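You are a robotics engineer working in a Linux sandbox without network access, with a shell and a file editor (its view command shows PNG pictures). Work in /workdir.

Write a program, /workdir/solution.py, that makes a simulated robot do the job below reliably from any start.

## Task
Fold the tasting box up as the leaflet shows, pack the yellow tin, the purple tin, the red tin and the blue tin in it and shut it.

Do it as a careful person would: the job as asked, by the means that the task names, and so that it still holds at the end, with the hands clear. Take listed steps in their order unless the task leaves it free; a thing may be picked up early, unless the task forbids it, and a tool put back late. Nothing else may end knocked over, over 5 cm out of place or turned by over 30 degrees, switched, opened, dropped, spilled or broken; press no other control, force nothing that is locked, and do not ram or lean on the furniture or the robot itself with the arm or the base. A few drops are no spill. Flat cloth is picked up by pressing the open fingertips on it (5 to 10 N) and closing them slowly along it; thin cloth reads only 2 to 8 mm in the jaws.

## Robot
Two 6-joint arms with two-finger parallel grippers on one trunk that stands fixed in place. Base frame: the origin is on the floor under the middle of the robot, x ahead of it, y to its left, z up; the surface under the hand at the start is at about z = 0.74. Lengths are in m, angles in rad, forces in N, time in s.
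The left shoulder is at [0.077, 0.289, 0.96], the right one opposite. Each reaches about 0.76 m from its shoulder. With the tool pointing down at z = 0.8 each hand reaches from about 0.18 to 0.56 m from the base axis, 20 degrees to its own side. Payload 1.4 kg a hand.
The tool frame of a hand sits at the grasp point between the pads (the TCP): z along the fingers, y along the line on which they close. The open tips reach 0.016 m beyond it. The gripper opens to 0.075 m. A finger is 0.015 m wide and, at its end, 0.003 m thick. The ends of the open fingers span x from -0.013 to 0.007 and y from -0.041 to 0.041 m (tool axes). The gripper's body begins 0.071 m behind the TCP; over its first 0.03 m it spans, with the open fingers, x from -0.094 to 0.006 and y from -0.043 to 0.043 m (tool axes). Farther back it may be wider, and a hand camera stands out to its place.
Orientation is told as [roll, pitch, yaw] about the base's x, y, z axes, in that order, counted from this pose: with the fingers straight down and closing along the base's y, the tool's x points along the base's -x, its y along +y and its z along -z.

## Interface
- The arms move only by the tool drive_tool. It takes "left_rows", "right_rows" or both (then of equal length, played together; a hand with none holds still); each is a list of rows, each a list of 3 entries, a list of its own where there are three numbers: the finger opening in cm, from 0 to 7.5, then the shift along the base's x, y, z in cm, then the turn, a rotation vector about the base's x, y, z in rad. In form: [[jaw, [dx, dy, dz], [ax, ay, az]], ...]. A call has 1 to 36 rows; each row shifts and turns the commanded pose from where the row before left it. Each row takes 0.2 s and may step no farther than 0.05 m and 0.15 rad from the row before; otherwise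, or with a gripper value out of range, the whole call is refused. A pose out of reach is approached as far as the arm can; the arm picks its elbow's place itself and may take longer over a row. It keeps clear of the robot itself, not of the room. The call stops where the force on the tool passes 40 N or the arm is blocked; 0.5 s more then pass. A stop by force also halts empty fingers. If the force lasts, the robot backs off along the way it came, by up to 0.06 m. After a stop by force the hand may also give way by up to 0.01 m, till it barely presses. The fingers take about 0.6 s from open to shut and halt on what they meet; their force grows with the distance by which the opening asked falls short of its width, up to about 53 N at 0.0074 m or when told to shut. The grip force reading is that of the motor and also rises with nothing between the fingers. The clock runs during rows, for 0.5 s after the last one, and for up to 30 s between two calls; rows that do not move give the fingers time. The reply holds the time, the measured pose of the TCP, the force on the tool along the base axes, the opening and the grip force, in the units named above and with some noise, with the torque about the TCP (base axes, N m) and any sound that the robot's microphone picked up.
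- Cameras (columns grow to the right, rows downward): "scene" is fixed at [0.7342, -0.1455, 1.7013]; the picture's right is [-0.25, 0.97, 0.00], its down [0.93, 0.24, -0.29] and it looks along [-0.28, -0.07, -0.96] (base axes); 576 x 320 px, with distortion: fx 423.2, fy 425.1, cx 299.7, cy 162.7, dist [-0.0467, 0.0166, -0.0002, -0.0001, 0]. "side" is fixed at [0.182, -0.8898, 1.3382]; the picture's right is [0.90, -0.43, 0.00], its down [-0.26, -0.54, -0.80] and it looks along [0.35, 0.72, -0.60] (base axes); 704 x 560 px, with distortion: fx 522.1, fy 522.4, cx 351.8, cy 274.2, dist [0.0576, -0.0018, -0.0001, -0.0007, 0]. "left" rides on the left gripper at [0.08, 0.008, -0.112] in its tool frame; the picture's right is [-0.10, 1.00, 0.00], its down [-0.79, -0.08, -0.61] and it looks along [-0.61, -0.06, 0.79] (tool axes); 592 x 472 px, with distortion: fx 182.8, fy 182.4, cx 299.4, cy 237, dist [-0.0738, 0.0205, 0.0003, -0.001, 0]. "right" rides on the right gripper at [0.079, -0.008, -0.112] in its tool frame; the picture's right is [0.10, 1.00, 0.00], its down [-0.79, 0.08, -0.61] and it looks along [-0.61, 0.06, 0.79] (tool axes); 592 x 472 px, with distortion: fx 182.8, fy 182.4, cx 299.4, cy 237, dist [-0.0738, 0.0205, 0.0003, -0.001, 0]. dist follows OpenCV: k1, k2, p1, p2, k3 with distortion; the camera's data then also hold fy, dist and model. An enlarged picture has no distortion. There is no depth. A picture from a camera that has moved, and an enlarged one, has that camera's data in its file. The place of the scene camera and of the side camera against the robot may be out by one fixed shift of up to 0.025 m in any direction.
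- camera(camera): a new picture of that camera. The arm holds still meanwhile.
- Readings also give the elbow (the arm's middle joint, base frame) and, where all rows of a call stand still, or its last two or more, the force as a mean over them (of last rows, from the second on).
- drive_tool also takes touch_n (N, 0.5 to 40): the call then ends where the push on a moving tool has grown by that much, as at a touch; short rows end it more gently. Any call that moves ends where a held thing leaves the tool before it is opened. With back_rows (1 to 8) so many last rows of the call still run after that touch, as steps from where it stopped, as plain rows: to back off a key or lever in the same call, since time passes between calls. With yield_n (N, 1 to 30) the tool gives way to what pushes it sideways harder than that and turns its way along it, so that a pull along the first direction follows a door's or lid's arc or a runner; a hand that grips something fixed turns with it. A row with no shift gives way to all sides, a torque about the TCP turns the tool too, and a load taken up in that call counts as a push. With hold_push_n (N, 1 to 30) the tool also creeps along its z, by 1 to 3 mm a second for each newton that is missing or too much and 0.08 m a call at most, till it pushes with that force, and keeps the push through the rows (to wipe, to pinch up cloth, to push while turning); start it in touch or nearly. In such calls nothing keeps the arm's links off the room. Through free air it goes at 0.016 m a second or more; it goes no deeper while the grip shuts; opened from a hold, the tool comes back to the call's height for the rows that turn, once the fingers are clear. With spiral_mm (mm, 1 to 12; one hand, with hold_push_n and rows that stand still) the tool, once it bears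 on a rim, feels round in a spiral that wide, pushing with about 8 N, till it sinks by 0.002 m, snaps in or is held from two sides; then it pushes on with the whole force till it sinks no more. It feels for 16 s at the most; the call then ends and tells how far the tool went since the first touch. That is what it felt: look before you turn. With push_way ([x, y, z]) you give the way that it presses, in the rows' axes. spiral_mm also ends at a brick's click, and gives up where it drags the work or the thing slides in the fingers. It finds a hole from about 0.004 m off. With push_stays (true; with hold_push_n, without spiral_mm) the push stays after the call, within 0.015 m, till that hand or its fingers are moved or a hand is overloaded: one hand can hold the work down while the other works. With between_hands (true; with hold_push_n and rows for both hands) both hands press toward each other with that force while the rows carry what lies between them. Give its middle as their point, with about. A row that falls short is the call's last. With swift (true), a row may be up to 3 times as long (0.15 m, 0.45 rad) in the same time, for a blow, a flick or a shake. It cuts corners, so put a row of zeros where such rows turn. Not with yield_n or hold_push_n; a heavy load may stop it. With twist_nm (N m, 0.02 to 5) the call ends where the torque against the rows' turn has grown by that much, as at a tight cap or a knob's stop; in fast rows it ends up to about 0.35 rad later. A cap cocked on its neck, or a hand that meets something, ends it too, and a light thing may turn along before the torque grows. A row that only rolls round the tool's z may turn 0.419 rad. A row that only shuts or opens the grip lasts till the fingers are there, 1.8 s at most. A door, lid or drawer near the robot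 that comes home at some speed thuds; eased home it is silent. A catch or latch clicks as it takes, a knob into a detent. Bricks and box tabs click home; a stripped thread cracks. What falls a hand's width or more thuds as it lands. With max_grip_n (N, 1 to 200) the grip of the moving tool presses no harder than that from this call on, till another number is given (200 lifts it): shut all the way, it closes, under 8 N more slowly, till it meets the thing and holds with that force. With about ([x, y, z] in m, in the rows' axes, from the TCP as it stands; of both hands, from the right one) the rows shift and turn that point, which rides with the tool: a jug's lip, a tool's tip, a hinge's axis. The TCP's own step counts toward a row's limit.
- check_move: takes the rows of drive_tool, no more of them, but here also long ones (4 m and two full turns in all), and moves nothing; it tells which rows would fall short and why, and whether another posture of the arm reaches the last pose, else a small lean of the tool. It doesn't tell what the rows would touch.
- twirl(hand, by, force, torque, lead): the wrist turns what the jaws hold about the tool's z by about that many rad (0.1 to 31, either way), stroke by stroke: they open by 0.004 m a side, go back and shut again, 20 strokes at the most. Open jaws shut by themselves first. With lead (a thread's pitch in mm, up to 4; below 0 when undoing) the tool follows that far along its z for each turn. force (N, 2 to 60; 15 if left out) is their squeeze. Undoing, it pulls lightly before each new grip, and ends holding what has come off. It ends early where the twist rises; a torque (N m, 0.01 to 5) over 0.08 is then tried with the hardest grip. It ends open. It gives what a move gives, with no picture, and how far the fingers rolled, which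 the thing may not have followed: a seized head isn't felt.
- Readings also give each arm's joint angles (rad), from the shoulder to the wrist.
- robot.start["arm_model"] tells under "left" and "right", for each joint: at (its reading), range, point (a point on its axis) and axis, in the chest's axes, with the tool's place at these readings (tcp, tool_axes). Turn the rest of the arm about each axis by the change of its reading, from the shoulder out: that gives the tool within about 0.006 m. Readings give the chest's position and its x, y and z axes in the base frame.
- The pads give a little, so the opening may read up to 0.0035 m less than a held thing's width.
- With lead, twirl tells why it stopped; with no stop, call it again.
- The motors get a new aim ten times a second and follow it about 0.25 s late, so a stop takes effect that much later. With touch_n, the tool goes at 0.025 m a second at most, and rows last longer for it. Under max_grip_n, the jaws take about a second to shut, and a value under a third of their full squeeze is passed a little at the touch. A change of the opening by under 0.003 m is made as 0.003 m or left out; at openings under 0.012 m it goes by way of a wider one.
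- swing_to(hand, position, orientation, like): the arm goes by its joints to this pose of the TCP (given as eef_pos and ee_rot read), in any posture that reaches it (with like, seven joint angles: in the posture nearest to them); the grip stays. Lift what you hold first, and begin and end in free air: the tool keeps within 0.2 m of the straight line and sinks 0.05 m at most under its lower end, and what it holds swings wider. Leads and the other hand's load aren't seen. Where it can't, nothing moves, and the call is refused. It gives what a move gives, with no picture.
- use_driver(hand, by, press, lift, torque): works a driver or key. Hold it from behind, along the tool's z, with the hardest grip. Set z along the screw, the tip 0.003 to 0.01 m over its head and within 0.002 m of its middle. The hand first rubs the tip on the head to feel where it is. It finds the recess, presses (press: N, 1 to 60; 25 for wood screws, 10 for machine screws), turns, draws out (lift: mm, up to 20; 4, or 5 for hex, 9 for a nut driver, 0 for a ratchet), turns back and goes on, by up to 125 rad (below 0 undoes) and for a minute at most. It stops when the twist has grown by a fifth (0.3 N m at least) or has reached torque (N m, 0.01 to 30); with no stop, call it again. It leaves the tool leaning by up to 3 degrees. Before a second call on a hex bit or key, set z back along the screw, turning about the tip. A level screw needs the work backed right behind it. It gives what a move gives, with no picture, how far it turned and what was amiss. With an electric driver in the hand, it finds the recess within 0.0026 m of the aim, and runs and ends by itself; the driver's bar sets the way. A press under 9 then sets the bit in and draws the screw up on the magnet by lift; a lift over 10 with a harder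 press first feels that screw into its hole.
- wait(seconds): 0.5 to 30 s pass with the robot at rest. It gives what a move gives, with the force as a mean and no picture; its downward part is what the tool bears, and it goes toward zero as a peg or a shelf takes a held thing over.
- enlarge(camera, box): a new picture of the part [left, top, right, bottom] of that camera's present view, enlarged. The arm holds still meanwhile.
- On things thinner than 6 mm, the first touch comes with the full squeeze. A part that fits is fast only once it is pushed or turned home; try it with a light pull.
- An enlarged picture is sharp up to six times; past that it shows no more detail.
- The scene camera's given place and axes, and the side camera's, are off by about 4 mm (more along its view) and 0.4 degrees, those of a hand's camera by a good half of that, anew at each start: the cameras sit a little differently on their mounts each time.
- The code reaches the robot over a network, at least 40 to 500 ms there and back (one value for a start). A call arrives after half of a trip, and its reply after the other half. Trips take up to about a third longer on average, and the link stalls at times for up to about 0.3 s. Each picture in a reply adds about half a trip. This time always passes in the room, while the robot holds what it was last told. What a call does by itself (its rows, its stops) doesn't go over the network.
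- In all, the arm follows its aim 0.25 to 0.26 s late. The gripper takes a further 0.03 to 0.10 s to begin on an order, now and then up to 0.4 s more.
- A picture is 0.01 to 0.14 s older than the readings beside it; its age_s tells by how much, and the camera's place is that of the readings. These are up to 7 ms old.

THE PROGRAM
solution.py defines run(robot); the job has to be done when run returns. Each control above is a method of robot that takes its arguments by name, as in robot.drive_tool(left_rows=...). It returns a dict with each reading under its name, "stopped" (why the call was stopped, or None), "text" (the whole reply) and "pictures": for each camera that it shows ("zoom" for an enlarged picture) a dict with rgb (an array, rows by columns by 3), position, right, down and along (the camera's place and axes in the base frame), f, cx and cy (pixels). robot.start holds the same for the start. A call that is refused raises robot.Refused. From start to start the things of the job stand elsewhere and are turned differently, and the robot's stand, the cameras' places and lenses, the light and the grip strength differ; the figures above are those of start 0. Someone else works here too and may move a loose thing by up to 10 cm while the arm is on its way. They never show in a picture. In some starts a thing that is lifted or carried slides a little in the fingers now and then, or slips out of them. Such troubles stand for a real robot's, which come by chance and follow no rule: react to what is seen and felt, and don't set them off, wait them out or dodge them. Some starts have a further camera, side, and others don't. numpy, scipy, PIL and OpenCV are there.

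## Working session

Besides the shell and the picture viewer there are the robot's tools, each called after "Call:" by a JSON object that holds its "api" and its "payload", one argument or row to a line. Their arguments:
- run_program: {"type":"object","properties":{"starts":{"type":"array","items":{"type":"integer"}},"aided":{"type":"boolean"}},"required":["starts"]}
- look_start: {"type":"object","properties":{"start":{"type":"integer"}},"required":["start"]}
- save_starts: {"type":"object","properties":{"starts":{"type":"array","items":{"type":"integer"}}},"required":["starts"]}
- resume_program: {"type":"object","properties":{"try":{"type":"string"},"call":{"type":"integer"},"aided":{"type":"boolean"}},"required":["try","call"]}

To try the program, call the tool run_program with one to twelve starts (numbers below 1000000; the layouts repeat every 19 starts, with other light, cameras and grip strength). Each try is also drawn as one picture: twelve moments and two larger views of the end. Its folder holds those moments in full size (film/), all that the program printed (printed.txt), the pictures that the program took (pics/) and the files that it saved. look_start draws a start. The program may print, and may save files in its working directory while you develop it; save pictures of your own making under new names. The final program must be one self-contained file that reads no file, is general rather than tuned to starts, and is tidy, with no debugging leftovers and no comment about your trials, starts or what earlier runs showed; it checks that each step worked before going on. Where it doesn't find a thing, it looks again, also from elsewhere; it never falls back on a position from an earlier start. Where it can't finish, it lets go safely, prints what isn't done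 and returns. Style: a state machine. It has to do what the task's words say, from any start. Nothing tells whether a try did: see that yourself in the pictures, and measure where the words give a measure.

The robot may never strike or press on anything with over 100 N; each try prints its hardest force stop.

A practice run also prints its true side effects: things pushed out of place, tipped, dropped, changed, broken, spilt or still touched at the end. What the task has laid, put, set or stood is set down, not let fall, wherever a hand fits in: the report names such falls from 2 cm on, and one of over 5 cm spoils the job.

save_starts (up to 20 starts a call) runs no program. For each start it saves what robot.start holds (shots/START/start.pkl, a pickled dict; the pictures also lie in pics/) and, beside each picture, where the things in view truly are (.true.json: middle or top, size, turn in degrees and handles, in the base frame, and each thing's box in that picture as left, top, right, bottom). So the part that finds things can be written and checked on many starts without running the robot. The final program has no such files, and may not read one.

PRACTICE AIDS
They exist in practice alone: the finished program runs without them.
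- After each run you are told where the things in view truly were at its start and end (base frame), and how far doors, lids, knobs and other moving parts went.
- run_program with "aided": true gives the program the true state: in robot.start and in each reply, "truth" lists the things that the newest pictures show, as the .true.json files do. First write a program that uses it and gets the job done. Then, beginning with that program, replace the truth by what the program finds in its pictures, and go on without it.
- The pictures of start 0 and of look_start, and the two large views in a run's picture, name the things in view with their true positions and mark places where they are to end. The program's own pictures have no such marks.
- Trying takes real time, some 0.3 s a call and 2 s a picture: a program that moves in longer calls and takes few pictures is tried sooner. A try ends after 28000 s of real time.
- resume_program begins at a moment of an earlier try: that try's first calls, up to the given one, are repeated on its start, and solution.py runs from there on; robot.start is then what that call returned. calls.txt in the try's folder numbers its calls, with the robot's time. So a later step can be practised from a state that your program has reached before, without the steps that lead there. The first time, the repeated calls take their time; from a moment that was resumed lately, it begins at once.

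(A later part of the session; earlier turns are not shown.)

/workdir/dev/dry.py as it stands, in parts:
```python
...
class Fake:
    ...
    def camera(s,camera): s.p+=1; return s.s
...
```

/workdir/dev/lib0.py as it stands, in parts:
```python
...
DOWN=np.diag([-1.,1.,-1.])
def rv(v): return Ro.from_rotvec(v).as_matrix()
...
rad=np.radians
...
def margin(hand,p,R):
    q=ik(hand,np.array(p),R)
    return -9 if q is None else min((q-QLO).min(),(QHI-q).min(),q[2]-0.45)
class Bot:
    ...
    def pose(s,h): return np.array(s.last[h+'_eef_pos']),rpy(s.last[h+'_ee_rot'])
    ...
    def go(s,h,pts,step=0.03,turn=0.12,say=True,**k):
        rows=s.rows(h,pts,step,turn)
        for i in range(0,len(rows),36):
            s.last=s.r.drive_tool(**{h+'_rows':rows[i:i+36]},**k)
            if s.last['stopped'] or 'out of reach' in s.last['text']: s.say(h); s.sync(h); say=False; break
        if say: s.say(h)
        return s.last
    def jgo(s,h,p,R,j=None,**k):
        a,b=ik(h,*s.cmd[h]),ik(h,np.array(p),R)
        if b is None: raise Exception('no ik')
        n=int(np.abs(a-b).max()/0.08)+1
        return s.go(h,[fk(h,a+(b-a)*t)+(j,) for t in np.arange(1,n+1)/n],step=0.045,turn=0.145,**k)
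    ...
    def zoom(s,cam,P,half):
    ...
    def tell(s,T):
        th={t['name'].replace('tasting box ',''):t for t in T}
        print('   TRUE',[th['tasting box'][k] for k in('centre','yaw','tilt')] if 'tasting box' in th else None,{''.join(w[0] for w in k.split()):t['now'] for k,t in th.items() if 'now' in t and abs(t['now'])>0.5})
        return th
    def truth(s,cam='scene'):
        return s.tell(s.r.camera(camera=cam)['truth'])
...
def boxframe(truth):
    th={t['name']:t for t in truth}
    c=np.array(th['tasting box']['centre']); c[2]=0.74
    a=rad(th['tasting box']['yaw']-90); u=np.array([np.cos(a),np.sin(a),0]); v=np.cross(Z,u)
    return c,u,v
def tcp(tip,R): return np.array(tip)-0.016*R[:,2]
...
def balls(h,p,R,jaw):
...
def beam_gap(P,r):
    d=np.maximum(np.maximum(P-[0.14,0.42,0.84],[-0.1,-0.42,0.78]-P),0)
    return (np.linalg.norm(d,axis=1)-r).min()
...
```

```bash
cd /workdir; python3 - <<'E'
import json,glob
for n in range(19):
    th={}
    for f in glob.glob(f'shots/{n}/pics/*.true.json'):
        for t in json.load(open(f))['things']: th[t['name'],str(t.get('centre'))]=t
    b=[t for t in th.values() if t['name']=='tasting box'][0]
    print(n,b['centre'][:2],(b['yaw']-90)%360,[t['centre'][:2] for t in th.values() if t['name']=='tin'], set(t['name'] for t in th.values() if not t['name'].startswith(('tin','tasting'))))
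E
for r in 009_start14 010_start14 011_start4 012_start8; do echo == $r; cut -c1-150 runs/$r/printed.txt | head -40; done
```

```text
0 [0.345, -0.209] 74.0 [[0.377, 0.12], [0.649, 0.095], [0.29, 0.169], [0.554, -0.001]] set()
1 [0.32, -0.215] 84.0 [[0.437, 0.036], [0.279, 0.09], [0.319, 0.164], [0.484, 0.142]] set()
2 [0.26, -0.112] 78.0 [[0.197, 0.199], [0.385, 0.149], [0.493, 0.134], [0.192, 0.298]] set()
3 [0.309, -0.119] 117.0 [[0.437, 0.159], [0.352, 0.241], [0.224, 0.164], [0.228, 0.276]] set()
4 [0.387, -0.037] 111.0 [[0.363, 0.294], [0.378, 0.217], [0.57, 0.097], [0.475, 0.171]] set()
5 [0.287, -0.148] 109.0 [[0.266, 0.261], [0.338, 0.161], [0.351, 0.291], [0.393, 0.063]] set()
6 [0.491, -0.192] 84.0 [[0.417, 0.178], [0.601, 0.094], [0.538, 0.246], [0.446, 0.102]] set()
7 [0.398, -0.071] 70.0 [[0.63, 0.222], [0.432, 0.213], [0.398, 0.382], [0.54, 0.317]] set()
8 [0.496, -0.223] 74.0 [[0.383, 0.092], [0.372, 0.196], [0.468, 0.054], [0.576, 0.051]] set()
9 [0.397, -0.226] 98.0 [[0.258, 0.032], [0.343, 0.039], [0.519, 0.003], [0.436, 0.039]] set()
10 [0.327, -0.184] 93.0 [[0.552, -0.017], [0.399, 0.101], [0.483, 0.221], [0.438, 0.015]] set()
11 [0.383, 0.035] 125.0 [[0.298, 0.361], [0.373, 0.318], [0.58, 0.211], [0.441, 0.394]] set()
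12 [0.383, -0.058] 67.0 [[0.345, 0.318], [0.384, 0.212], [0.61, 0.313], [0.518, 0.345]] set()
13 [0.296, -0.124] 93.0 [[0.479, 0.151], [0.467, 0.27], [0.359, 0.287], [0.302, 0.142]] set()
14 [0.311, -0.061] 79.0 [[0.237, 0.182], [0.337, 0.193], [0.447, 0.299], [0.488, 0.197]] set()
15 [0.317, -0.237] 80.0 [[0.324, 0.054], [0.405, 0.106], [0.423, 0.217], [0.442, -0.003]] set()
16 [0.265, 0.007] 105.0 [[0.43, 0.084], [0.203, 0.244], [0.445, 0.335], [0.411, 0.244]] set()
17 [0.492, -0.183] 52.0 [[0.415, 0.279], [0.391, 0.051], [0.49, 0.13], [0.596, 0.098]] set()
18 [0.367, -0.15] 85.0 [[0.39, 0.38], [0.552, 0.267], [0.274, 0.299], [0.374, 0.106]] {'box leaflet'}
== 009_start14
l t12 [ 0.2582 -0.0286  0.7602] err [ 1.7 -1.6 13.3] F [-1.1, 3.6, 10.6] gap 0.0 
[[-0.232  -0.9482 -0.2171]
 [-0.9581  0.1843  0.2191]
 [-0.1677  0.2588 -0.9513]]
r t17 [ 0.4398 -0.0886  0.7639] err [ 2.  -0.1  7.5] F [-0.7, -0.6, 3.2] gap 0.04 
r t18 [ 0.4394 -0.0893  0.7644] err [ 1.6 -0.8  1.5] F [-1.3, -0.9, 0.7] gap 0.04 
r t20 [ 0.4353 -0.0879  0.7642] err [ 7.3 -1.3  1.3] F [-0.2, -1.1, 0.1] gap 0.04 
r t21 [ 0.4253 -0.0865  0.7641] err [ 7.1 -1.8  1.2] F [3.6, 0.7, 1.4] gap 0.04 
r t23 [ 0.4207 -0.0857  0.7639] err [12.3 -2.9  1. ] F [4.1, 0.3, -0.1] gap 0.04 
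   TRUE [[0.311, -0.062, 0.741], 169.0, 0] {}
r t25 [ 0.4202 -0.0857  0.764 ] err [12.  -3.  -3.3] F [2.7, -0.8, -0.5] gap 0.0403 
   TRUE [[0.311, -0.062, 0.741], 169.0, 0] {}
r t26 [ 0.4204 -0.0861  0.7652] err [12.7 -3.5 -6.4] F [2.3, -1.1, -0.9] gap 0.0403 
   TRUE [[0.311, -0.062, 0.742], 169.0, 0] {'ls': 1.2}
r t28 [ 0.4075 -0.0853  0.7751] err [ 2.1 -3.1 -4.9] F [1.5, -0.2, -1.2] gap 0.04 
   TRUE [[0.311, -0.062, 0.741], 169.0, 0] {'ls': 1.4}
r t31 [ 0.3996 -0.0826  0.7923] err [ 2.7 -2.1 -2.7] F [4.4, 2.3, -1.2] gap 0.04 
   TRUE [[0.311, -0.062, 0.741], 169.0, 0] {'ls': 1.4}
r t34 [ 0.385  -0.0815  0.8032] err [ 1.1 -3.5 -3. ] F [1.0, -0.1, -0.8] gap 0.04 
   TRUE [[0.311, -0.062, 0.741], 169.0, 0] {'ls': 1.4}
== 010_start14
l t12 [ 0.2578 -0.0286  0.7596] err [ 1.3 -1.6 20.7] F [-1.6, 5.5, 15.2] gap 0.0 
[[-0.232  -0.9482 -0.2171]
 [-0.9581  0.1843  0.2191]
 [-0.1677  0.2588 -0.9513]]
r t18 [ 0.4399 -0.0883  0.7634] err [2.1 0.2 7. ] F [-1.7, -1.2, 4.5] gap 0.04 
r t19 [ 0.4397 -0.0893  0.7642] err [ 1.9 -0.8  1.8] F [-1.4, 0.4, 1.1] gap 0.04 
r t21 [ 0.4208 -0.086   0.764 ] err [12.4 -3.2  1.6] F [3.0, -1.0, 1.1] gap 0.04 
r t23 [ 0.4183 -0.0852  0.7628] err [27.6 -5.9  0.4] F [5.9, -1.2, 1.0] gap 0.0403 
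   TRUE [[0.311, -0.062, 0.741], 169.0, 0] {}
r t25 [ 0.3959 -0.0864  0.7782] err [ 5.2 -7.1 -4.2] F [1.8, 0.7, -1.3] gap 0.04 
   TRUE [[0.311, -0.062, 0.741], 169.0, 0] {}
r t27 [ 0.3832 -0.08    0.7907] err [ 4.  -2.9 -3.8] F [4.3, 1.7, -0.2] gap 0.04 
   TRUE [[0.311, -0.062, 0.741], 169.0, 0] {}
r t29 [ 0.3703 -0.0787  0.8019] err [ 4.1 -4.1 -3.8] F [0.4, 1.3, -0.3] gap 0.04 
   TRUE [[0.311, -0.062, 0.741], 169.0, 0] {}
== 011_start4
l t12 [0.4378 0.0031 0.7537] err [ 3.  -2.9 11.8] F [1.2, -0.9, 3.2] gap 0.0 
VAR 20 0 0 35
r t15 [ 0.2711 -0.0974  0.8091] err [  9.6 -12.2   8.9] F [-0.3, 0.1, 0.0] gap 0.0304 ["right hand out of reach, approached as far as the arm can: row
r t17 [ 0.271  -0.097   0.7658] err [  9.5 -11.8  10.6] F [-3.0, -0.4, 7.1] gap 0.0304 
r t19 [ 0.3033 -0.0848  0.7716] err [  9.1 -12.2   7.8] F [-1.4, -1.4, 0.8] gap 0.0304 
   TRUE [[0.389, -0.038, 0.741], -159.0, 0] {}
r t22 [ 0.3021 -0.0872  0.7931] err [  7.9 -14.6   4.3] F [-0.3, -0.1, -2.1] gap 0.0304 
   TRUE [[0.389, -0.038, 0.741], -159.0, 0] {}
VAR 20 10 20 35
r t28 [ 0.2714 -0.0985  0.766 ] err [  9.5 -12.5  10.2] F [-1.5, -0.8, 5.7] gap 0.0303 
r t30 [ 0.3027 -0.0861  0.7716] err [  8.2 -12.7   7.6] F [-0.7, -0.9, 0.4] gap 0.0304 
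   TRUE [[0.389, -0.038, 0.741], -159.0, 0] {}
r t33 [ 0.3027 -0.0873  0.7929] err [  8.2 -13.9   3.9] F [-0.8, -0.4, -0.9] gap 0.0304 
   TRUE [[0.389, -0.038, 0.741], -159.0, 0] {}
VAR 35 0 0 35
r t38 [ 0.2663 -0.0982  0.8071] err [  9.9 -11.1  50.4] F [0.5, -0.2, 0.4] gap 0.0304 ["right hand out of reach, approached as far as the arm can: row
r t42 [ 0.2983 -0.0878  0.8559] err [  9.2 -13.2  50.8] F [-0.6, 0.5, 0.5] gap 0.0304 
   TRUE [[0.389, -0.038, 0.741], -159.0, 0] {}
r t45 [ 0.2981 -0.0874  0.8776] err [  9.  -12.8  47.5] F [0.7, 1.3, -1.5] gap 0.0304 
   TRUE [[0.389, -0.038, 0.741], -159.0, 0] {}
VAR 35 10 20 35
r t50 [ 0.2659 -0.0964  0.8093] err [  9.7 -10.3  52.1] F [-0.2, 0.1, 0.9] gap 0.0304 
r t54 [ 0.2975 -0.085   0.8583] err [  8.6 -11.5  51. ] F [-1.3, -1.4, -0.8] gap 0.0304 
   TRUE [[0.389, -0.038, 0.741], -159.0, 0] {}
r t57 [ 0.2975 -0.0843  0.88  ] err [  8.6 -10.8  47.7] F [-0.1, -0.3, -1.9] gap 0.0304 
   TRUE [[0.389, -0.039, 0.741], -159.0, 0] {}
VAR 50 0 0 35
r t63 [ 0.2616 -0.099   0.8445] err [10.5 -9.8 87.7] F [-0.1, 0.6, 0.8] gap 0.0304 ["right hand out of reach, approached as far as the arm can: row 2 
r t68 [ 0.2911 -0.09    0.9277] err [  7.4 -13.4  85.2] F [0.2, -1.8, -2.3] gap 0.0304 
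   TRUE [[0.389, -0.039, 0.741], -159.0, 0] {}
r t71 [ 0.293  -0.0894  0.9507] err [  9.3 -12.8  83.2] F [0.2, -0.1, -0.9] gap 0.0304 
   TRUE [[0.389, -0.039, 0.741], -159.0, 0] {}
== 012_start8
right hand would fall short: row 24, 25, 26, 27, 28, 29, 30, 31 (row 24: the arm would meet the robot's body; short by 0.012 m and 0.0 rad; no clear p
0 0.76 0 [(16, "bot's body"), (17, "bot's body"), (30, "bot's body"), (32, "bot's body")]
0 0.76 45 [(18, "bot's body"), (20, "bot's body"), (28, "bot's body"), (30, "bot's body")]
0 0.76 90 [(19, "bot's body"), (21, "bot's body"), (24, "bot's body"), (28, "bot's body")]
0 0.76 135 [(24, "bot's body"), (26, "bot's body"), (28, "bot's body"), (33, "bot's body")]
0 0.82 0 [(18, "bot's body"), (17, "bot's body"), (19, "bot's body"), (32, "bot's body")]
0 0.82 45 [(18, "bot's body"), (18, "bot's body"), (20, "bot's body"), (24, "bot's body")]
0 0.82 90 [(17, "bot's body"), (18, "bot's body"), (20, "bot's body"), (25, "bot's body")]
0 0.82 135 [(20, "bot's body"), (22, "bot's body"), (28, "bot's body"), (29, "bot's body")]
0 0.88 0 [None, None, None, None]
0 0.88 45 [None, None, None, (11, "bot's body")]
0 0.88 90 [None, None, None, (13, "bot's body")]
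0 0.88 135 [None, None, (12, "bot's body"), (16, "bot's body")]
7.5 0.76 0 [(16, "bot's body"), (17, "bot's body"), (30, "bot's body"), (32, "bot's body")]
7.5 0.76 45 [(18, "bot's body"), (20, "bot's body"), (28, "bot's body"), (30, "bot's body")]
7.5 0.76 90 [(19, "bot's body"), (21, "bot's body"), (24, "bot's body"), (28, "bot's body")]
7.5 0.76 135 [(24, "bot's body"), (26, "bot's body"), (28, "bot's body"), (33, "bot's body")]
7.5 0.82 0 [(18, "bot's body"), (17, "bot's body"), (19, "bot's body"), (32, "bot's body")]
7.5 0.82 45 [(18, "bot's body"), (18, "bot's body"), (20, "bot's body"), (24, "bot's body")]
7.5 0.82 90 [(17, "bot's body"), (18, "bot's body"), (20, "bot's body"), (25, "bot's body")]
7.5 0.82 135 [(20, "bot's body"), (22, "bot's body"), (28, "bot's body"), (29, "bot's body")]
7.5 0.88 0 [None, None, None, None]
7.5 0.88 45 [None, None, None, (11, "bot's body")]
7.5 0.88 90 [None, None, None, (13, "bot's body")]
7.5 0.88 135 [None, None, (12, "bot's body"), (16, "bot's body")]
l t17 [0.3798 0.0004 0.8518] err [-0.2  0.4  1.8] F [0.8, 0.1, 0.4] gap 0.0 
r t19 [ 0.3788 -0.2505  0.8488] err [-1.2 -0.5 -1.2] F [3.2, 0.4, -0.6] gap 0.0 
0 -0.1 0 [(-11, ' other arm'), (-3, ' other arm'), (0, ' other arm')]
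0 -0.1 90 [(-11, ' other arm'), (-4, ' other arm'), (2, ' other arm')]
0 -0.05 0 [(-12, ' other arm'), (-6, ' other arm'), (0, ' other arm')]
0 -0.05 90 [(-15, ' other arm'), (-8, ' other arm'), (-2, ' other arm')]
0 0 0 [(-9, ' other arm'), (-4, ' other arm'), (1, ' other arm')]
0 0 90 [(-16, ' other arm'), (-10, ' other arm'), (-5, ' other arm')]
0 0.05 0 [(-7, ' other arm'), (-2, ' other arm'), (2, ' other arm')]
0 0.05 90 [(-14, ' other arm'), (-7, ' other arm'), (-1, ' other arm')]
0 0.1 0 [(-6, ' shoulder)'), (3, 'is posture'), None]
0 0.1 90 [(-11, ' other arm'), (-5, ' other arm'), (0, ' other arm')]
7.5 -0.1 0 [(-11, ' other arm'), (-3, ' other arm'), (0, ' other arm')]
7.5 -0.1 90 [(-11, ' other arm'), (-4, ' other arm'), (2, ' other arm')]
7.5 -0.05 0 [(-12, ' other arm'), (-6, ' other arm'), (0, ' other arm')]
```

```bash
cd /workdir; cat > dev/e5.py <<'E'
def hinge(b,name,cam='scene'):
    T=b.r.camera(camera=cam)['truth']
    a=[t['now'] for t in T if t['name']=='tasting box '+name]
    c=[t['centre'] for t in T if t['name']=='tasting box']
    return (a[0] if a else None),(c[0] if c else None)
def run(robot):
    b=Bot(robot)
    c,u,v=boxframe(robot.start['truth'])
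    B=lambda a,b_,w: c+(a*u+b_*v+w*Z)/1000
    inv=lambda p: np.round(np.array([(p-c)@u,(p-c)@v,(p-c)@Z])*1000,1)
    yaw=np.arctan2(u[1],u[0])
    Rr=rv(rad(30)*Z)@rv(rad(20)*-Y)@DOWN
    b.jgo('left',[0.33,0.2,0.9],DOWN,say=False)
    b.jgo('right',tcp(B(-10,-102,50),Rr),Rr,0,say=False)
    b.go('right',[(tcp(B(-10,-102,15),Rr),Rr),(tcp(B(-10,-102,-15),Rr),Rr)],step=0.008)
    J=3.0
    for tilt,push in[(20,18)]:
        R=rv(rad(tilt)*v)@rv((yaw-np.pi/2)*Z)@DOWN
        off=-R[:,1]*J/200
        b.jgo('left',tcp(B(152,-102,50),R)+off,R,J,say=False)
        b.go('left',[(tcp(B(152,-102,10),R)+off,R),(tcp(B(152,-102,-6),R)+off,R)],step=0.008)
        p=b.pose('left')[0]; p0=b.cmd['left'][0].copy(); p0[2]=p[2]-0.002
        p1=p0-u*(14+push)/1000
        b.go('left',[(p0,R),(p1,R)],step=0.006)
        b.zoom('left',B(138,-102,0),0.03)
        for k in range(1,15):
            b.go('left',[(p1+Z*0.002*k,R)],say=False)
            p,S=b.pose('left')
            print(k,inv(p+0.016*S[:,2]+S[:,1]*J/200),'tilt %.1f'%np.degrees(np.arcsin(-S[:,2]@u)),b.last['left_wrist_force'],hinge(b,'left front ear','left'))
        b.go('left',[(p1+Z*0.04+u*0.05,R)],say=False)
        b.truth('left')
E
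cat dev/lib0.py dev/e5.py > solution.py; python3 dev/dry.py 14
```

```text
dry: calls 21 pics 17 t 24
```

Call:
{"api": "run_program", "payload": {
  "starts": [14],
  "aided": true
}}

```text
start 14: the program ran to its end; ended at 35 s after 38 calls; force stops 0; side effects: tasting box left side is still touched; picture: runs/014_start14/film.png
truly, at the start (base frame, m): tasting box middle [0.311, -0.061, 0.741], turned 169.0 degrees; tin middle [0.237, 0.182, 0.756], turned 109.0 degrees; tasting box inside top [0.311, -0.063, 0.743], turned 169.0 degrees; tin middle [0.337, 0.193, 0.756], turned 121.0 degrees; tin middle [0.447, 0.299, 0.756], turned 118.0 degrees; tin middle [0.488, 0.197, 0.756], turned 111.0 degrees; tasting box right side middle [0.207, -0.04, 0.741], turned to -0.0 degrees (shut 90.0, open 0.0); tasting box back wall middle [0.29, -0.166, 0.741], turned to -0.0 degrees (shut 90.0, open 0.0); tasting box right back ear middle [0.186, -0.144, 0.741], turned to 0.0 degrees (shut 90.0, open 0.0); tasting box front wall middle [0.332, 0.044, 0.741], turned to -0.0 degrees (shut 90.0, open 0.0); tasting box right front ear middle [0.228, 0.065, 0.741], turned to -0.0 degrees (shut 90.0, open 0.0); tasting box wall top middle [0.338, 0.071, 0.741], turned to -0.0 degrees (shut 90.0, open 0.0); tasting box left side middle [0.416, -0.082, 0.741], turned to -0.0 degrees (shut 90.0, open 0.0); tasting box inner wall middle [0.343, 0.099, 0.741], turned to 0.0 degrees (shut 90.0, open 0.0); tasting box left back ear middle [0.395, -0.186, 0.741], turned to 0.0 degrees (shut 90.0, open 0.0); tasting box left front ear middle [0.437, 0.023, 0.741], turned to -0.0 degrees (shut 90.0, open 0.0)
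truly, at the end (base frame, m): tasting box middle [0.312, -0.061, 0.741], turned 169.0 degrees; tin middle [0.237, 0.182, 0.756], turned 109.0 degrees; tasting box inside top [0.311, -0.063, 0.743], turned 169.0 degrees; tin middle [0.337, 0.193, 0.756], turned 121.0 degrees; tin middle [0.447, 0.299, 0.756], turned 118.0 degrees; tin middle [0.488, 0.197, 0.756], turned 111.0 degrees; tasting box left side middle [0.416, -0.082, 0.741], turned to -0.0 degrees (shut 90.0, open 0.0); tasting box left front ear middle [0.437, 0.023, 0.742], turned to 0.3 degrees (shut 90.0, open 0.0); tasting box left back ear middle [0.395, -0.186, 0.742], turned to 0.0 degrees (shut 90.0, open 0.0); tasting box inner wall middle [0.343, 0.099, 0.742], turned to -0.0 degrees (shut 90.0, open 0.0); tasting box wall top middle [0.338, 0.071, 0.742], turned to -0.0 degrees (shut 90.0, open 0.0); tasting box front wall middle [0.332, 0.043, 0.742], turned to -0.0 degrees (shut 90.0, open 0.0); tasting box back wall middle [0.291, -0.166, 0.741], turned to 0.0 degrees (shut 90.0, open 0.0); tasting box left lid wing middle [0.365, -0.287, 0.741], turned to 0.0 degrees (shut 90.0, open 0.0); tasting box right side middle [0.207, -0.041, 0.742], turned to -0.0 degrees (shut 90.0, open 0.0); tasting box lid middle [0.271, -0.266, 0.742], turned to -0.0 degrees (shut 90.0, open 0.0)
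truly, parts that move: tasting box right side turns from 90 (shut) to 0 (open) degrees: -0 at the start, -0 to -0 on the way, -0 at the end; tasting box back wall turns from 90 (shut) to 0 (open) degrees: -0 at the start, -0 to -0 on the way, 0 at the end; tasting box right back ear turns from 90 (shut) to 0 (open) degrees: 0 at the start, 0 to 0 on the way, 0 at the end; tasting box front wall turns from 90 (shut) to 0 (open) degrees: -0 at the start, -0 to -0 on the way, -0 at the end; tasting box right front ear turns from 90 (shut) to 0 (open) degrees: -0 at the start, -0 to -0 on the way, -0 at the end; tasting box wall top turns from 90 (shut) to 0 (open) degrees: -0 at the start, -0 to -0 on the way, -0 at the end; tasting box left side turns from 90 (shut) to 0 (open) degrees: -0 at the start, -0 to -0 on the way, -0 at the end; tasting box inner wall turns from 90 (shut) to 0 (open) degrees: 0 at the start, 0 to 0 on the way, -0 at the end
r t8 [ 0.4057 -0.0924  0.7599] err [ 1.2  0.6 19.9] F [-5.8, -2.2, 13.2] gap 0.0 
l t13 [0.4412 0.0625 0.7597] err [2.7 2.2 5.5] F [-3.6, 1.0, 2.8] gap 0.0303 
l t15 [0.4354 0.0419 0.7599] err [ 3.  13.   2.2] F [-3.9, 6.1, 0.9] gap 0.0307 
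   TRUE [[0.311, -0.061, 0.741], 169.0, 0] {}
1 [ 134.3 -102.6    0.4] tilt 18.2 [-0.1, 3.3, 2.0] (0.0, [0.311, -0.061, 0.741])
2 [ 134.3 -102.6    0.5] tilt 18.2 [0.2, 3.0, 0.0] (0.0, [0.311, -0.061, 0.741])
3 [ 134.2 -102.9    1.8] tilt 18.1 [-1.6, 3.1, 0.9] (1.0, [0.311, -0.061, 0.741])
4 [ 134.1 -102.9    1.9] tilt 18.1 [-0.2, 2.9, -0.2] (1.2, [0.311, -0.061, 0.741])
5 [ 134.1 -103.     2.3] tilt 17.7 [-0.9, 2.8, -0.2] (1.7, [0.311, -0.061, 0.741])
6 [ 133.7 -103.1    3.1] tilt 17.7 [5.5, 1.0, -2.3] (1.7, [0.311, -0.061, 0.741])
7 [ 134.1 -103.     3.2] tilt 17.6 [1.1, 3.5, -0.7] (2.4, [0.311, -0.061, 0.741])
8 [ 134.1 -102.9    4.6] tilt 17.6 [-0.9, 2.2, -0.5] (3.3, [0.311, -0.061, 0.741])
9 [ 134.  -102.9    6.2] tilt 17.6 [0.2, 2.3, -1.6] (5.1, [0.311, -0.061, 0.741])
10 [ 127.4 -101.4   10. ] tilt 18.6 [-0.8, 0.3, -1.0] (0.3, [0.311, -0.061, 0.741])
11 [ 124.2 -101.9   13.1] tilt 18.9 [-0.8, 0.5, -0.9] (0.3, [0.311, -0.061, 0.741])
12 [ 124.  -102.2   16.3] tilt 18.9 [0.5, 0.1, -0.4] (0.3, [0.312, -0.061, 0.741])
13 [ 124.  -103.2   19.5] tilt 19.1 [0.6, 0.0, 0.7] (0.3, [0.312, -0.061, 0.741])
14 [ 123.8 -102.5   20.3] tilt 19.0 [1.0, -0.1, -1.1] (0.3, [0.312, -0.061, 0.741])
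   TRUE [[0.312, -0.061, 0.741], 169.0, 0] {}
```

```bash
cd /workdir; cat > dev/e5.py <<'E'
def hinge(b,name,cam='scene'):
    T=b.r.camera(camera=cam)['truth']
    a=[t['now'] for t in T if t['name']=='tasting box '+name]
    return (a[0] if a else None),T
def run(robot):
    b=Bot(robot)
    c,u,v=boxframe(robot.start['truth'])
    B=lambda a,b_,w: c+(a*u+b_*v+w*Z)/1000
    inv=lambda p: np.round(np.array([(p-c)@u,(p-c)@v,(p-c)@Z])*1000,1)
    yaw=np.arctan2(u[1],u[0])
    Rr=rv(rad(30)*Z)@rv(rad(20)*-Y)@DOWN
    b.jgo('left',[0.33,0.2,0.9],DOWN,say=False)
    b.jgo('right',tcp(B(-10,-102,50),Rr),Rr,0,say=False)
    b.go('right',[(tcp(B(-10,-102,15),Rr),Rr),(tcp(B(-10,-102,-24),Rr),Rr)],step=0.008)
    J=3.0
    for tilt,push,dz in[(20,18,0.012),(8,18,0.004),(32,18,0.004),(20,32,0.004),(32,45,0.004)]:
        R=rv(rad(tilt)*v)@rv((yaw-np.pi/2)*Z)@DOWN
        off=-R[:,1]*J/200
        b.jgo('left',tcp(B(152,-102,30),R)+off,R,J,say=False)
        b.go('left',[(tcp(B(152,-102,10),R)+off,R),(tcp(B(152,-102,-6),R)+off,R)],step=0.008,say=False)
        p=b.pose('left')[0]; p0=b.cmd['left'][0].copy(); p0[2]=p[2]-0.002
        p1=p0-u*(14+push)/1000
        b.go('left',[(p0,R),(p1,R)],step=0.006,say=False)
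        p,S=b.pose('left'); t0=inv(p+0.016*S[:,2]+S[:,1]*J/200)
        print('VAR',tilt,push,t0,'tilt %.1f'%np.degrees(np.arcsin(-S[:,2]@u)),b.last['left_wrist_force'])
        best=0; out=[]
        for z in np.arange(0.008,0.041,dz):
            b.go('left',[(p1+Z*z,R)],step=0.004,say=False)
            p,S=b.pose('left'); a,T=hinge(b,'left front ear','left')
            t=inv(p+0.016*S[:,2]+S[:,1]*J/200)-t0
            out.append('(%.0f %.1f: %s F%.0f,%.0f)'%(t[0],t[2],a,np.dot(b.last['left_wrist_force'],u),b.last['left_wrist_force'][2]))
            if a is not None and (a<best or (t[2]>7 and a<2)): break
            best=max(best,a or 0)
        print(' '.join(out))
        b.go('left',[(p1+Z*0.05+u*0.06,R)],say=False)
        a,T=hinge(b,'left front ear','left'); b.tell(T); c,u,v=boxframe(T); yaw=np.arctan2(u[1],u[0])
        if a>5: break
E
cat dev/lib0.py dev/e5.py > solution.py; python3 dev/dry.py 14
```

```text
dry: calls 28 pics 10 t 45
```

Call:
{"api": "run_program", "payload": {
  "starts": [14],
  "aided": true
}}

```text
start 14: the program ran to its end; ended at 89 s after 82 calls; force stops 0; side effects: tasting box left side is still touched; picture: runs/015_start14/film.png
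truly, at the start (base frame, m): tasting box middle [0.311, -0.061, 0.741], turned 169.0 degrees; tin middle [0.237, 0.182, 0.756], turned 109.0 degrees; tasting box inside top [0.311, -0.063, 0.743], turned 169.0 degrees; tin middle [0.337, 0.193, 0.756], turned 121.0 degrees; tin middle [0.447, 0.299, 0.756], turned 118.0 degrees; tin middle [0.488, 0.197, 0.756], turned 111.0 degrees; tasting box right side middle [0.207, -0.04, 0.741], turned to -0.0 degrees (shut 90.0, open 0.0); tasting box back wall middle [0.29, -0.166, 0.741], turned to -0.0 degrees (shut 90.0, open 0.0); tasting box right back ear middle [0.186, -0.144, 0.741], turned to 0.0 degrees (shut 90.0, open 0.0); tasting box front wall middle [0.332, 0.044, 0.741], turned to -0.0 degrees (shut 90.0, open 0.0); tasting box right front ear middle [0.228, 0.065, 0.741], turned to -0.0 degrees (shut 90.0, open 0.0); tasting box wall top middle [0.338, 0.071, 0.741], turned to -0.0 degrees (shut 90.0, open 0.0); tasting box left side middle [0.416, -0.082, 0.741], turned to -0.0 degrees (shut 90.0, open 0.0); tasting box inner wall middle [0.343, 0.099, 0.741], turned to 0.0 degrees (shut 90.0, open 0.0); tasting box left back ear middle [0.395, -0.186, 0.741], turned to 0.0 degrees (shut 90.0, open 0.0); tasting box left front ear middle [0.437, 0.023, 0.741], turned to -0.0 degrees (shut 90.0, open 0.0)
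truly, at the end (base frame, m): tasting box middle [0.313, -0.061, 0.741], turned 169.0 degrees; tin middle [0.237, 0.182, 0.756], turned 109.0 degrees; tasting box inside top [0.313, -0.063, 0.743], turned 169.0 degrees; tin middle [0.337, 0.193, 0.756], turned 121.0 degrees; tin middle [0.447, 0.299, 0.756], turned 118.0 degrees; tin middle [0.488, 0.197, 0.756], turned 111.0 degrees; tasting box left side middle [0.418, -0.081, 0.741], turned to -0.0 degrees (shut 90.0, open 0.0); tasting box left front ear middle [0.437, 0.021, 0.755], turned to 27.8 degrees (shut 90.0, open 0.0); tasting box left back ear middle [0.398, -0.185, 0.742], turned to 0.0 degrees (shut 90.0, open 0.0); tasting box inner wall middle [0.344, 0.099, 0.742], turned to -0.0 degrees (shut 90.0, open 0.0); tasting box wall top middle [0.339, 0.072, 0.742], turned to -0.0 degrees (shut 90.0, open 0.0); tasting box front wall middle [0.333, 0.044, 0.742], turned to -0.0 degrees (shut 90.0, open 0.0); tasting box back wall middle [0.293, -0.166, 0.741], turned to 0.0 degrees (shut 90.0, open 0.0); tasting box left lid wing middle [0.369, -0.287, 0.742], turned to 0.0 degrees (shut 90.0, open 0.0); tasting box right side middle [0.209, -0.041, 0.742], turned to -0.0 degrees (shut 90.0, open 0.0); tasting box lid middle [0.275, -0.266, 0.742], turned to -0.0 degrees (shut 90.0, open 0.0)
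truly, parts that move: tasting box right side turns from 90 (shut) to 0 (open) degrees: -0 at the start, -0 to -0 on the way, -0 at the end; tasting box back wall turns from 90 (shut) to 0 (open) degrees: -0 at the start, -0 to -0 on the way, 0 at the end; tasting box right back ear turns from 90 (shut) to 0 (open) degrees: 0 at the start, 0 to 0 on the way, 0 at the end; tasting box front wall turns from 90 (shut) to 0 (open) degrees: -0 at the start, -0 to -0 on the way, -0 at the end; tasting box right front ear turns from 90 (shut) to 0 (open) degrees: -0 at the start, -0 to -0 on the way, -0 at the end; tasting box wall top turns from 90 (shut) to 0 (open) degrees: -0 at the start, -0 to -0 on the way, -0 at the end; tasting box left side turns from 90 (shut) to 0 (open) degrees: -0 at the start, -0 to -0 on the way, -0 at the end; tasting box inner wall turns from 90 (shut) to 0 (open) degrees: 0 at the start, 0 to 0 on the way, -0 at the end
r t8 [ 0.4051 -0.0915  0.7594] err [ 0.6  1.5 28.4] F [-6.9, -4.0, 19.7] gap 0.0 
VAR 20 18 [ 134.  -103.4    0.3] tilt 18.4 [-0.6, 3.8, 2.5]
(0 1.9: 0.9 F2,-1) (-9 11.7: 0.6 F-0,-0)
   TRUE [[0.312, -0.061, 0.741], 169.0, 0] {'lfe': 0.6}
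VAR 8 18 [ 134.4 -104.4    0.9] tilt 6.3 [-0.6, 4.1, 1.2]
(0 3.6: 3.4 F3,-1) (0 4.7: 4.3 F2,-0) (0 6.8: 6.0 F1,-1) (-0 10.1: 9.3 F2,-1) (-4 14.9: 0.0 F1,-1)
   TRUE [[0.312, -0.061, 0.741], 169.0, 0] {}
VAR 32 18 [ 133.8 -104.9   -0.2] tilt 30.9 [0.2, 3.1, 2.9]
(0 1.2: 0.0 F3,-1) (-8 4.7: 0.0 F1,-0) (-8 7.9: 0.0 F1,-2)
   TRUE [[0.312, -0.061, 0.741], 169.0, 0] {}
VAR 20 32 [ 133.7 -102.2    0.5] tilt 16.1 [-1.2, 6.4, 2.5]
(0 1.8: 1.2 F6,0) (0 3.0: 2.2 F6,-0) (0 4.0: 3.1 F5,-1) (-0 7.9: 6.4 F3,-1) (-1 11.1: 9.9 F3,1) (-2 15.9: 14.7 F3,-0) (-3 20.4: 19.9 F4,-0) (-22 27.7: 3.8 F-0,0)
   TRUE [[0.313, -0.061, 0.741], 169.0, 0] {'lfe': 3.8}
VAR 32 45 [ 104.7 -104.9   -0.3] tilt 30.1 [-3.2, 3.4, 2.3]
(-2 2.2: 36.9 F1,-1) (-3 2.5: 37.6 F0,-1) (-3 6.1: 39.7 F1,-1) (-4 9.5: 41.7 F1,-1) (-4 12.7: 43.8 F1,-1) (-4 18.0: 47.1 F1,-1) (-4 20.5: 48.6 F2,0) (-6 25.4: 52.6 F0,-2) (-7 29.2: 55.7 F0,-0)
   TRUE [[0.313, -0.061, 0.741], 169.0, 0] {'lfe': 27.8}
```

```bash
cd /workdir; cat > dev/feas1.py <<'E'
exec(open('dev/lib0.py').read())
def maxtilt(h,A,out,leans=(0,)):
    best=(-99,0)
    e=np.cross(Z,out)
    for flip in(1,-1):
      for lean in leans:
        y=out*flip; R0=np.column_stack([np.cross(y,-Z),y,-Z]); R0=rv(rad(lean)*out)@R0
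        ok=-99
        for psi in range(-8,61,2):
            R=rv(-rad(psi)*e)@R0
            good=True
            for g in((0.07,) if psi<0 else (0.06,0.003) if psi<30 else (0.003,)):
                p=A+R[:,1]*flip*g/2-0.016*R[:,2]
                if margin(h,p,R)<0.03 or beam_gap(*balls(h,p,R,g*100))<0.026: good=False
            if not good: break
            ok=psi
        best=max(best,(ok,lean))
    return best[0]
for yaw in(60,90,120):
  u=np.array([np.cos(rad(yaw)),np.sin(rad(yaw)),0]); v=np.cross(Z,u)
  print('yaw',yaw,' cells: near R/L, far R/L')
  for cy in(-0.24,-0.16,-0.08,0):
    print('y %5.2f'%cy,end='  ')
    for cx in(0.27,0.31,0.35,0.40,0.45,0.5):
        c=np.array([cx,cy,0.743]); r=[]
        for s in(1,-1):
            r+=[max(maxtilt(h,c+s*v*0.075+du*u,s*v) for du in(-0.05,0,0.05)) for h in('right','left')]
        print('%3d/%3d,%3d/%3d |'%tuple(r),end='')
    print()
E
python3 dev/feas1.py | sed 's/-99/  -/g'
```

```text
yaw 60  cells: near R/L, far R/L
y -0.24    -/  -, 60/  - | 60/  -, 60/  - | 60/ -2, 60/  - | 54/  0, 60/  - | 44/ -2, 60/  - | 36/ -8, 60/  - |
y -0.16    -/  -, 60/  - | 60/  -, 60/  - | 60/ 20, 60/  - | 56/ 14, 60/  - | 46/  6, 60/  - | 36/ -2,  -/  - |
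y -0.08    -/  -, 60/  - | 60/ 34, 60/  - | 60/ 30, 60/  - | 56/ 24, 60/  - | 44/ 16,  -/  - | 32/  8,  -/  - |
y  0.00    -/  -, 60/ 58 | 56/ 42, 60/ 60 | 60/ 38, 60/  - | 52/ 30, 60/  - | 38/ 24,  -/  - | 18/ 16,  -/  - |
yaw 90  cells: near R/L, far R/L
y -0.24    -/  -, 52/  - |  -/  -, 58/  - | 56/  -, 60/  - | 48/  -, 60/  - | 40/  -,  -/  - | 32/  -,  -/  - |
y -0.16    -/  -, 52/  - |  -/  -, 60/  - | 56/ 14, 60/  - | 48/  2, 60/  - | 38/ -2,  -/  - | 30/  -,  -/  - |
y -0.08    -/  -, 52/ 52 |  -/  -, 60/  - | 50/ 34, 60/  - | 42/ 24, 60/  - | 38/ 14,  -/  - | 28/  2,  -/  - |
y  0.00    -/  -, 52/ 52 |  -/  -, 60/ 60 | 44/ 44, 60/ 60 | 34/ 34, -2/ -2 | 26/ 26,  -/  - | 16/ 16,  -/  - |
yaw 120  cells: near R/L, far R/L
y -0.24    -/  -, 60/  - | 60/  -, 60/  - | 56/  -, 60/  - | 50/  -, 60/  - | 42/  -, 60/  - | 36/  -,  -/  - |
y -0.16    -/  -, 54/ 48 | 56/  -, 58/  - | 50/  -, 60/  - | 44/  -, 60/  - | 36/  -,  -/  - | 30/  -,  -/  - |
y -0.08    -/  -, 56/ 60 | 50/  -, 60/ 60 | 44/ 60, 60/ 60 | 36/ 40,  -/  - | 30/ 10,  -/  - | 22/  -,  -/  - |
y  0.00    -/  -, 58/ 60 | 42/ 56, 60/ 60 | 38/ 60,  -/ 60 | 30/ 52,  -/ 60 | 24/ 38,  -/  - | 16/ 18,  -/  - |
```

```bash
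cd /workdir; cat > dev/e6.py <<'E'
def hinge(b,name,cam='scene'):
    T=b.r.camera(camera=cam)['truth']
    a=[t['now'] for t in T if t['name']=='tasting box '+name]
    return (a[0] if a else None),T
def run(robot):
    b=Bot(robot); h='right'
    c,u,v=boxframe(robot.start['truth'])
    b.jgo('left',[0.3,0.25,0.92],DOWN,say=False)
    for s,name in((-1,'left side'),(1,'right side')):
        out=s*v; H=c+out*0.0815; e=np.cross(Z,out)
        R0=np.column_stack([-u,v,-Z])
        def P(a,z,psi,g):
            R=rv(-rad(psi)*e)@R0
            return (H-out*a/1000+Z*z/1000+R[:,1]*s*g/2000-0.016*R[:,2],R,g/10)
        def show(tag):
            p,S=b.pose(h); g=b.last[h+'_finger_gap']; A=p+0.016*S[:,2]-S[:,1]*s*g/2-H; Bt=A+S[:,1]*s*g
            a,T=hinge(b,name,'right'); c2=[t for t in T if t['name']=='tasting box'][0]
            print(tag,'A %.1f %.1f B %.1f %.1f psi %.1f g %.1f Fg %.0f'%(-A@out*1000,A[2]*1000,Bt@out*1000,Bt[2]*1000,np.degrees(np.arcsin(S[:,2]@out)),g*1000,b.last[h+'_grip_force']),'F %.0f %.0f'%(np.dot(b.last[h+'_wrist_force'],out),b.last[h+'_wrist_force'][2]),'ang',a,'box',np.round((c2['centre']-c)@np.array([u,out,Z]).T*1000),c2['tilt'])
        b.jgo(h,*P(10,60,-8,75),say=False)
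        b.go(h,[P(10,22,-8,75),P(10,6,-8,75)],step=0.008,say=False); show('down')
        b.go(h,[P(10,8,-8,75),P(32,8,-8,75)],step=0.006,say=False); show('edge')
        b.go(h,[P(26,-2,-8,75)],step=0.004,say=False); show('press')
        for a,z,psi,g in[(23,-8,-5,72),(20,-12,-2,69),(17,-12,1,66),(14,-12,4,63),(11,-12,10,60),(8,-12,18,57),(5,-12,28,54)]:
            b.go(h,[P(a,z,psi,g)],step=0.005,turn=0.05,say=False); show('c1')
        b.go(h,[P(5,-5,28,75),P(5,-5,0,75)],say=False); show('open')
        for a,z,psi,g in[(5,-12,0,70),(3,-12,10,50),(2,-12,20,40),(1,-12,30,20),(0,-8,38,3)]:
            b.go(h,[P(a,z,psi,g)],step=0.005,turn=0.05,say=False); show('c2')
        b.zoom('side',H+Z*0.03,0.09)
        b.go(h,[P(0,0,38,40),P(0,10,20,60),P(20,80,10,60)],say=False); show('end')
        c,u,v=boxframe(b.r.camera(camera='right')['truth'])
    b.truth('side')
E
cat dev/lib0.py dev/e6.py > solution.py; python3 dev/dry.py 18
```

```text
dry: calls 37 pics 39 t 51
```

Call:
{"api": "run_program", "payload": {
  "starts": [18],
  "aided": true
}}

```text
start 18: the program ran to its end; ended at 59 s after 76 calls; force stops 1, the hardest at 40 N; side effects: none; picture: runs/016_start18/film.png
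truly, at the start (base frame, m): tasting box middle [0.367, -0.15, 0.741], turned 175.0 degrees; tin middle [0.39, 0.38, 0.756], turned -97.0 degrees; tasting box inside top [0.367, -0.152, 0.743], turned 175.0 degrees; tin middle [0.552, 0.267, 0.756], turned -150.0 degrees; tin middle [0.274, 0.299, 0.756], turned 157.0 degrees; tin middle [0.374, 0.106, 0.756], turned 144.0 degrees; tasting box right front ear middle [0.271, -0.033, 0.741], turned to -0.0 degrees (shut 90.0, open 0.0); tasting box wall top middle [0.379, -0.016, 0.741], turned to -0.0 degrees (shut 90.0, open 0.0); tasting box inner wall middle [0.382, 0.012, 0.741], turned to 0.0 degrees (shut 90.0, open 0.0); tasting box front wall middle [0.377, -0.044, 0.741], turned to -0.0 degrees (shut 90.0, open 0.0); tasting box right side middle [0.26, -0.14, 0.741], turned to -0.0 degrees (shut 90.0, open 0.0); tasting box left front ear middle [0.483, -0.053, 0.741], turned to -0.0 degrees (shut 90.0, open 0.0); tasting box right back ear middle [0.251, -0.246, 0.741], turned to 0.0 degrees (shut 90.0, open 0.0); tasting box left side middle [0.473, -0.16, 0.741], turned to -0.0 degrees (shut 90.0, open 0.0); tasting box back wall middle [0.357, -0.257, 0.741], turned to -0.0 degrees (shut 90.0, open 0.0); box leaflet middle [0.617, -0.119, 0.873], turned -99.0 degrees
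truly, at the end (base frame, m): tasting box middle [0.384, -0.153, 0.742], turned 175.0 degrees; tin middle [0.39, 0.38, 0.756], turned -97.0 degrees; tasting box inside top [0.383, -0.154, 0.743], turned 175.0 degrees; tin middle [0.552, 0.267, 0.756], turned -150.0 degrees; tin middle [0.274, 0.299, 0.756], turned 157.0 degrees; tin middle [0.374, 0.106, 0.756], turned 144.0 degrees; tasting box right side middle [0.277, -0.143, 0.742], turned to 0.0 degrees (shut 90.0, open 0.0); tasting box right front ear middle [0.287, -0.036, 0.742], turned to 0.0 degrees (shut 90.0, open 0.0); tasting box right back ear middle [0.268, -0.249, 0.742], turned to 0.0 degrees (shut 90.0, open 0.0); tasting box front wall middle [0.393, -0.046, 0.742], turned to 0.0 degrees (shut 90.0, open 0.0); tasting box back wall middle [0.374, -0.259, 0.742], turned to 0.0 degrees (shut 90.0, open 0.0); tasting box wall top middle [0.396, -0.018, 0.742], turned to -0.0 degrees (shut 90.0, open 0.0); tasting box inner wall middle [0.399, 0.01, 0.742], turned to -0.0 degrees (shut 90.0, open 0.0); tasting box left side middle [0.49, -0.162, 0.742], turned to 0.1 degrees (shut 90.0, open 0.0); tasting box right lid wing middle [0.268, -0.354, 0.742], turned to 0.0 degrees (shut 90.0, open 0.0); tasting box left front ear middle [0.499, -0.055, 0.742], turned to 0.0 degrees (shut 90.0, open 0.0)
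truly, parts that move: tasting box right front ear turns from 90 (shut) to 0 (open) degrees: -0 at the start, -0 to -0 on the way, 0 at the end; tasting box wall top turns from 90 (shut) to 0 (open) degrees: -0 at the start, -0 to -0 on the way, -0 at the end; tasting box inner wall turns from 90 (shut) to 0 (open) degrees: 0 at the start, 0 to 0 on the way, -0 at the end; tasting box front wall turns from 90 (shut) to 0 (open) degrees: -0 at the start, -0 to -0 on the way, 0 at the end; tasting box right side turns from 90 (shut) to 0 (open) degrees: -0 at the start, -0 to 12 on the way, 0 at the end; tasting box left front ear turns from 90 (shut) to 0 (open) degrees: -0 at the start, -0 to -0 on the way, 0 at the end; tasting box right back ear turns from 90 (shut) to 0 (open) degrees: 0 at the start, 0 to 0 on the way, 0 at the end; tasting box left side turns from 90 (shut) to 0 (open) degrees: -0 at the start, -0 to 0.1 on the way, 0.1 at the end
 17.5 g 56.8 Fg 0 F -5 9 ang 0.0 box [0. 2. 1.] 0
c1 A 1.7 0.4 B 45.3 26.6 psi 29.1 g 53.8 Fg 0 F -1 7 ang 0.0 box [ 1. 10.  1.] 0
open A 5.1 11.3 B 69.5 12.1 psi 0.7 g 74.6 Fg 0 F -5 6 ang 0.0 box [ 1. 11.  2.] 0
c2 A 2.1 6.7 B 67.2 8.1 psi 1.1 g 69.4 Fg 0 F -2 5 ang 0.0 box [ 1. 11.  2.] 0
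c2 A -7.0 1.2 B 56.3 11.7 psi 12.0 g 50.4 Fg 0 F 1 6 ang 0.0 box [ 1. 11.  1.] 0
c2 A -10.2 0.5 B 47.4 15.9 psi 22.4 g 40.2 Fg 0 F 1 6 ang 0.0 box [ 1. 13.  1.] 0
c2 A -14.1 -0.1 B 30.9 10.9 psi 33.2 g 20.0 Fg 0 F -0 4 ang 0.0 box [ 1. 13.  1.] 0
c2 A -7.9 -0.1 B 9.4 1.2 psi 39.6 g 2.0 Fg 0 F 1 2 ang 0.0 box [ 2. 10.  2.] 0
   TRUE [[0.377, -0.149, 0.742], 174.0, 0] {}
end A 22.0 75.2 B 37.2 85.3 psi 9.7 g 60.0 Fg 0 F -1 -1 ang 0.0 box [2. 6. 2.] 0
down A 10.1 10.0 B 63.9 -0.5 psi -8.0 g 74.8 Fg 0 F 1 5 ang 0.0 box [0. 0. 2.] 0
edge A 13.0 5.1 B 61.8 -0.2 psi -4.1 g 75.0 Fg 0 F 4 4 ang 0.0 box [0. 0. 2.] 0
press A 12.5 4.8 B 62.3 -0.7 psi -4.2 g 75.0 Fg 1 F 2 14 ang 0.0 box [0. 0. 2.] 0
c1 A 10.4 1.3 B 61.8 -0.9 psi -1.8 g 72.2 Fg 1 F 3 14 ang 0.0 box [0. 0. 2.] 0
c1 A 9.4 0.2 B 59.4 -0.0 psi -0.2 g 68.8 Fg 0 F 5 13 ang 0.0 box [-1. -2.  1.] 0
c1 A 9.5 0.4 B 55.9 2.4 psi 1.8 g 65.4 Fg 0 F 6 10 ang 0.0 box [-1. -2.  1.] 0
c1 A 9.5 0.9 B 52.4 5.6 psi 4.4 g 62.0 Fg 0 F 4 11 ang 0.0 box [-1. -2.  1.] 0
c1 A 8.5 1.4 B 49.4 11.5 psi 10.0 g 58.8 Fg 0 F 3 10 ang 0.0 box [-1. -2.  1.] 0
c1 A 7.8 2.7 B 45.2 19.6 psi 17.8 g 55.6 Fg 0 F 1 9 ang 0.0 box [-1. -2.  1.] 0
c1 A 6.9 4.4 B 42.3 30.3 psi 27.8 g 55.6 Fg 0 F 3 10 ang 0.0 box [-1. -2.  1.] 0
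open A 7.1 0.8 B 67.3 0.6 psi -0.2 g 74.4 Fg 0 F -2 4 ang 0.0 box [-1. -2.  1.] 0
c2 A 6.5 -0.2 B 63.5 -0.6 psi -0.4 g 70.0 Fg 0 F 3 12 ang 0.0 box [ 0. -1.  1.] 0
c2 A 0.7 1.5 B 49.3 10.2 psi 9.9 g 50.8 Fg 4 F 4 9 ang 12.0 box [ 0. -1.  1.] 0
r t53 [ 0.2693 -0.1388  0.7628] err [-11.2   2.1  12.9] F [0.3, -0.6, -0.2] gap 0.0396 ['stops so far: 1, the hardest at 40 N', 'stopped in row 2 (right hand): the force on the tool passed its limit at 40 N (the readings are from after the stop); the commanded pose is now the me']
c2 A -6.2 3.4 B 45.1 10.8 psi 10.8 g 39.6 Fg 0 F -0 -0 ang -0.0 box [-0. -8.  2.] 0
c2 A -12.8 5.6 B 29.1 16.1 psi 32.9 g 19.4 Fg 0 F 3 7 ang -0.0 box [-0. -8.  1.] 0
c2 A -16.1 7.7 B 17.9 9.3 psi 41.8 g 2.4 Fg 0 F 3 6 ang -0.0 box [-0. -7.  1.] 0
   TRUE [[0.38, -0.15, 0.741], 175.0, 0] {}
end A 20.9 76.8 B 38.4 87.3 psi 10.0 g 60.2 Fg 0 F 0 -1 ang 0.0 box [ -3. -11.   2.] 0
   TRUE [[0.384, -0.153, 0.742], 175.0, 0] {}
```

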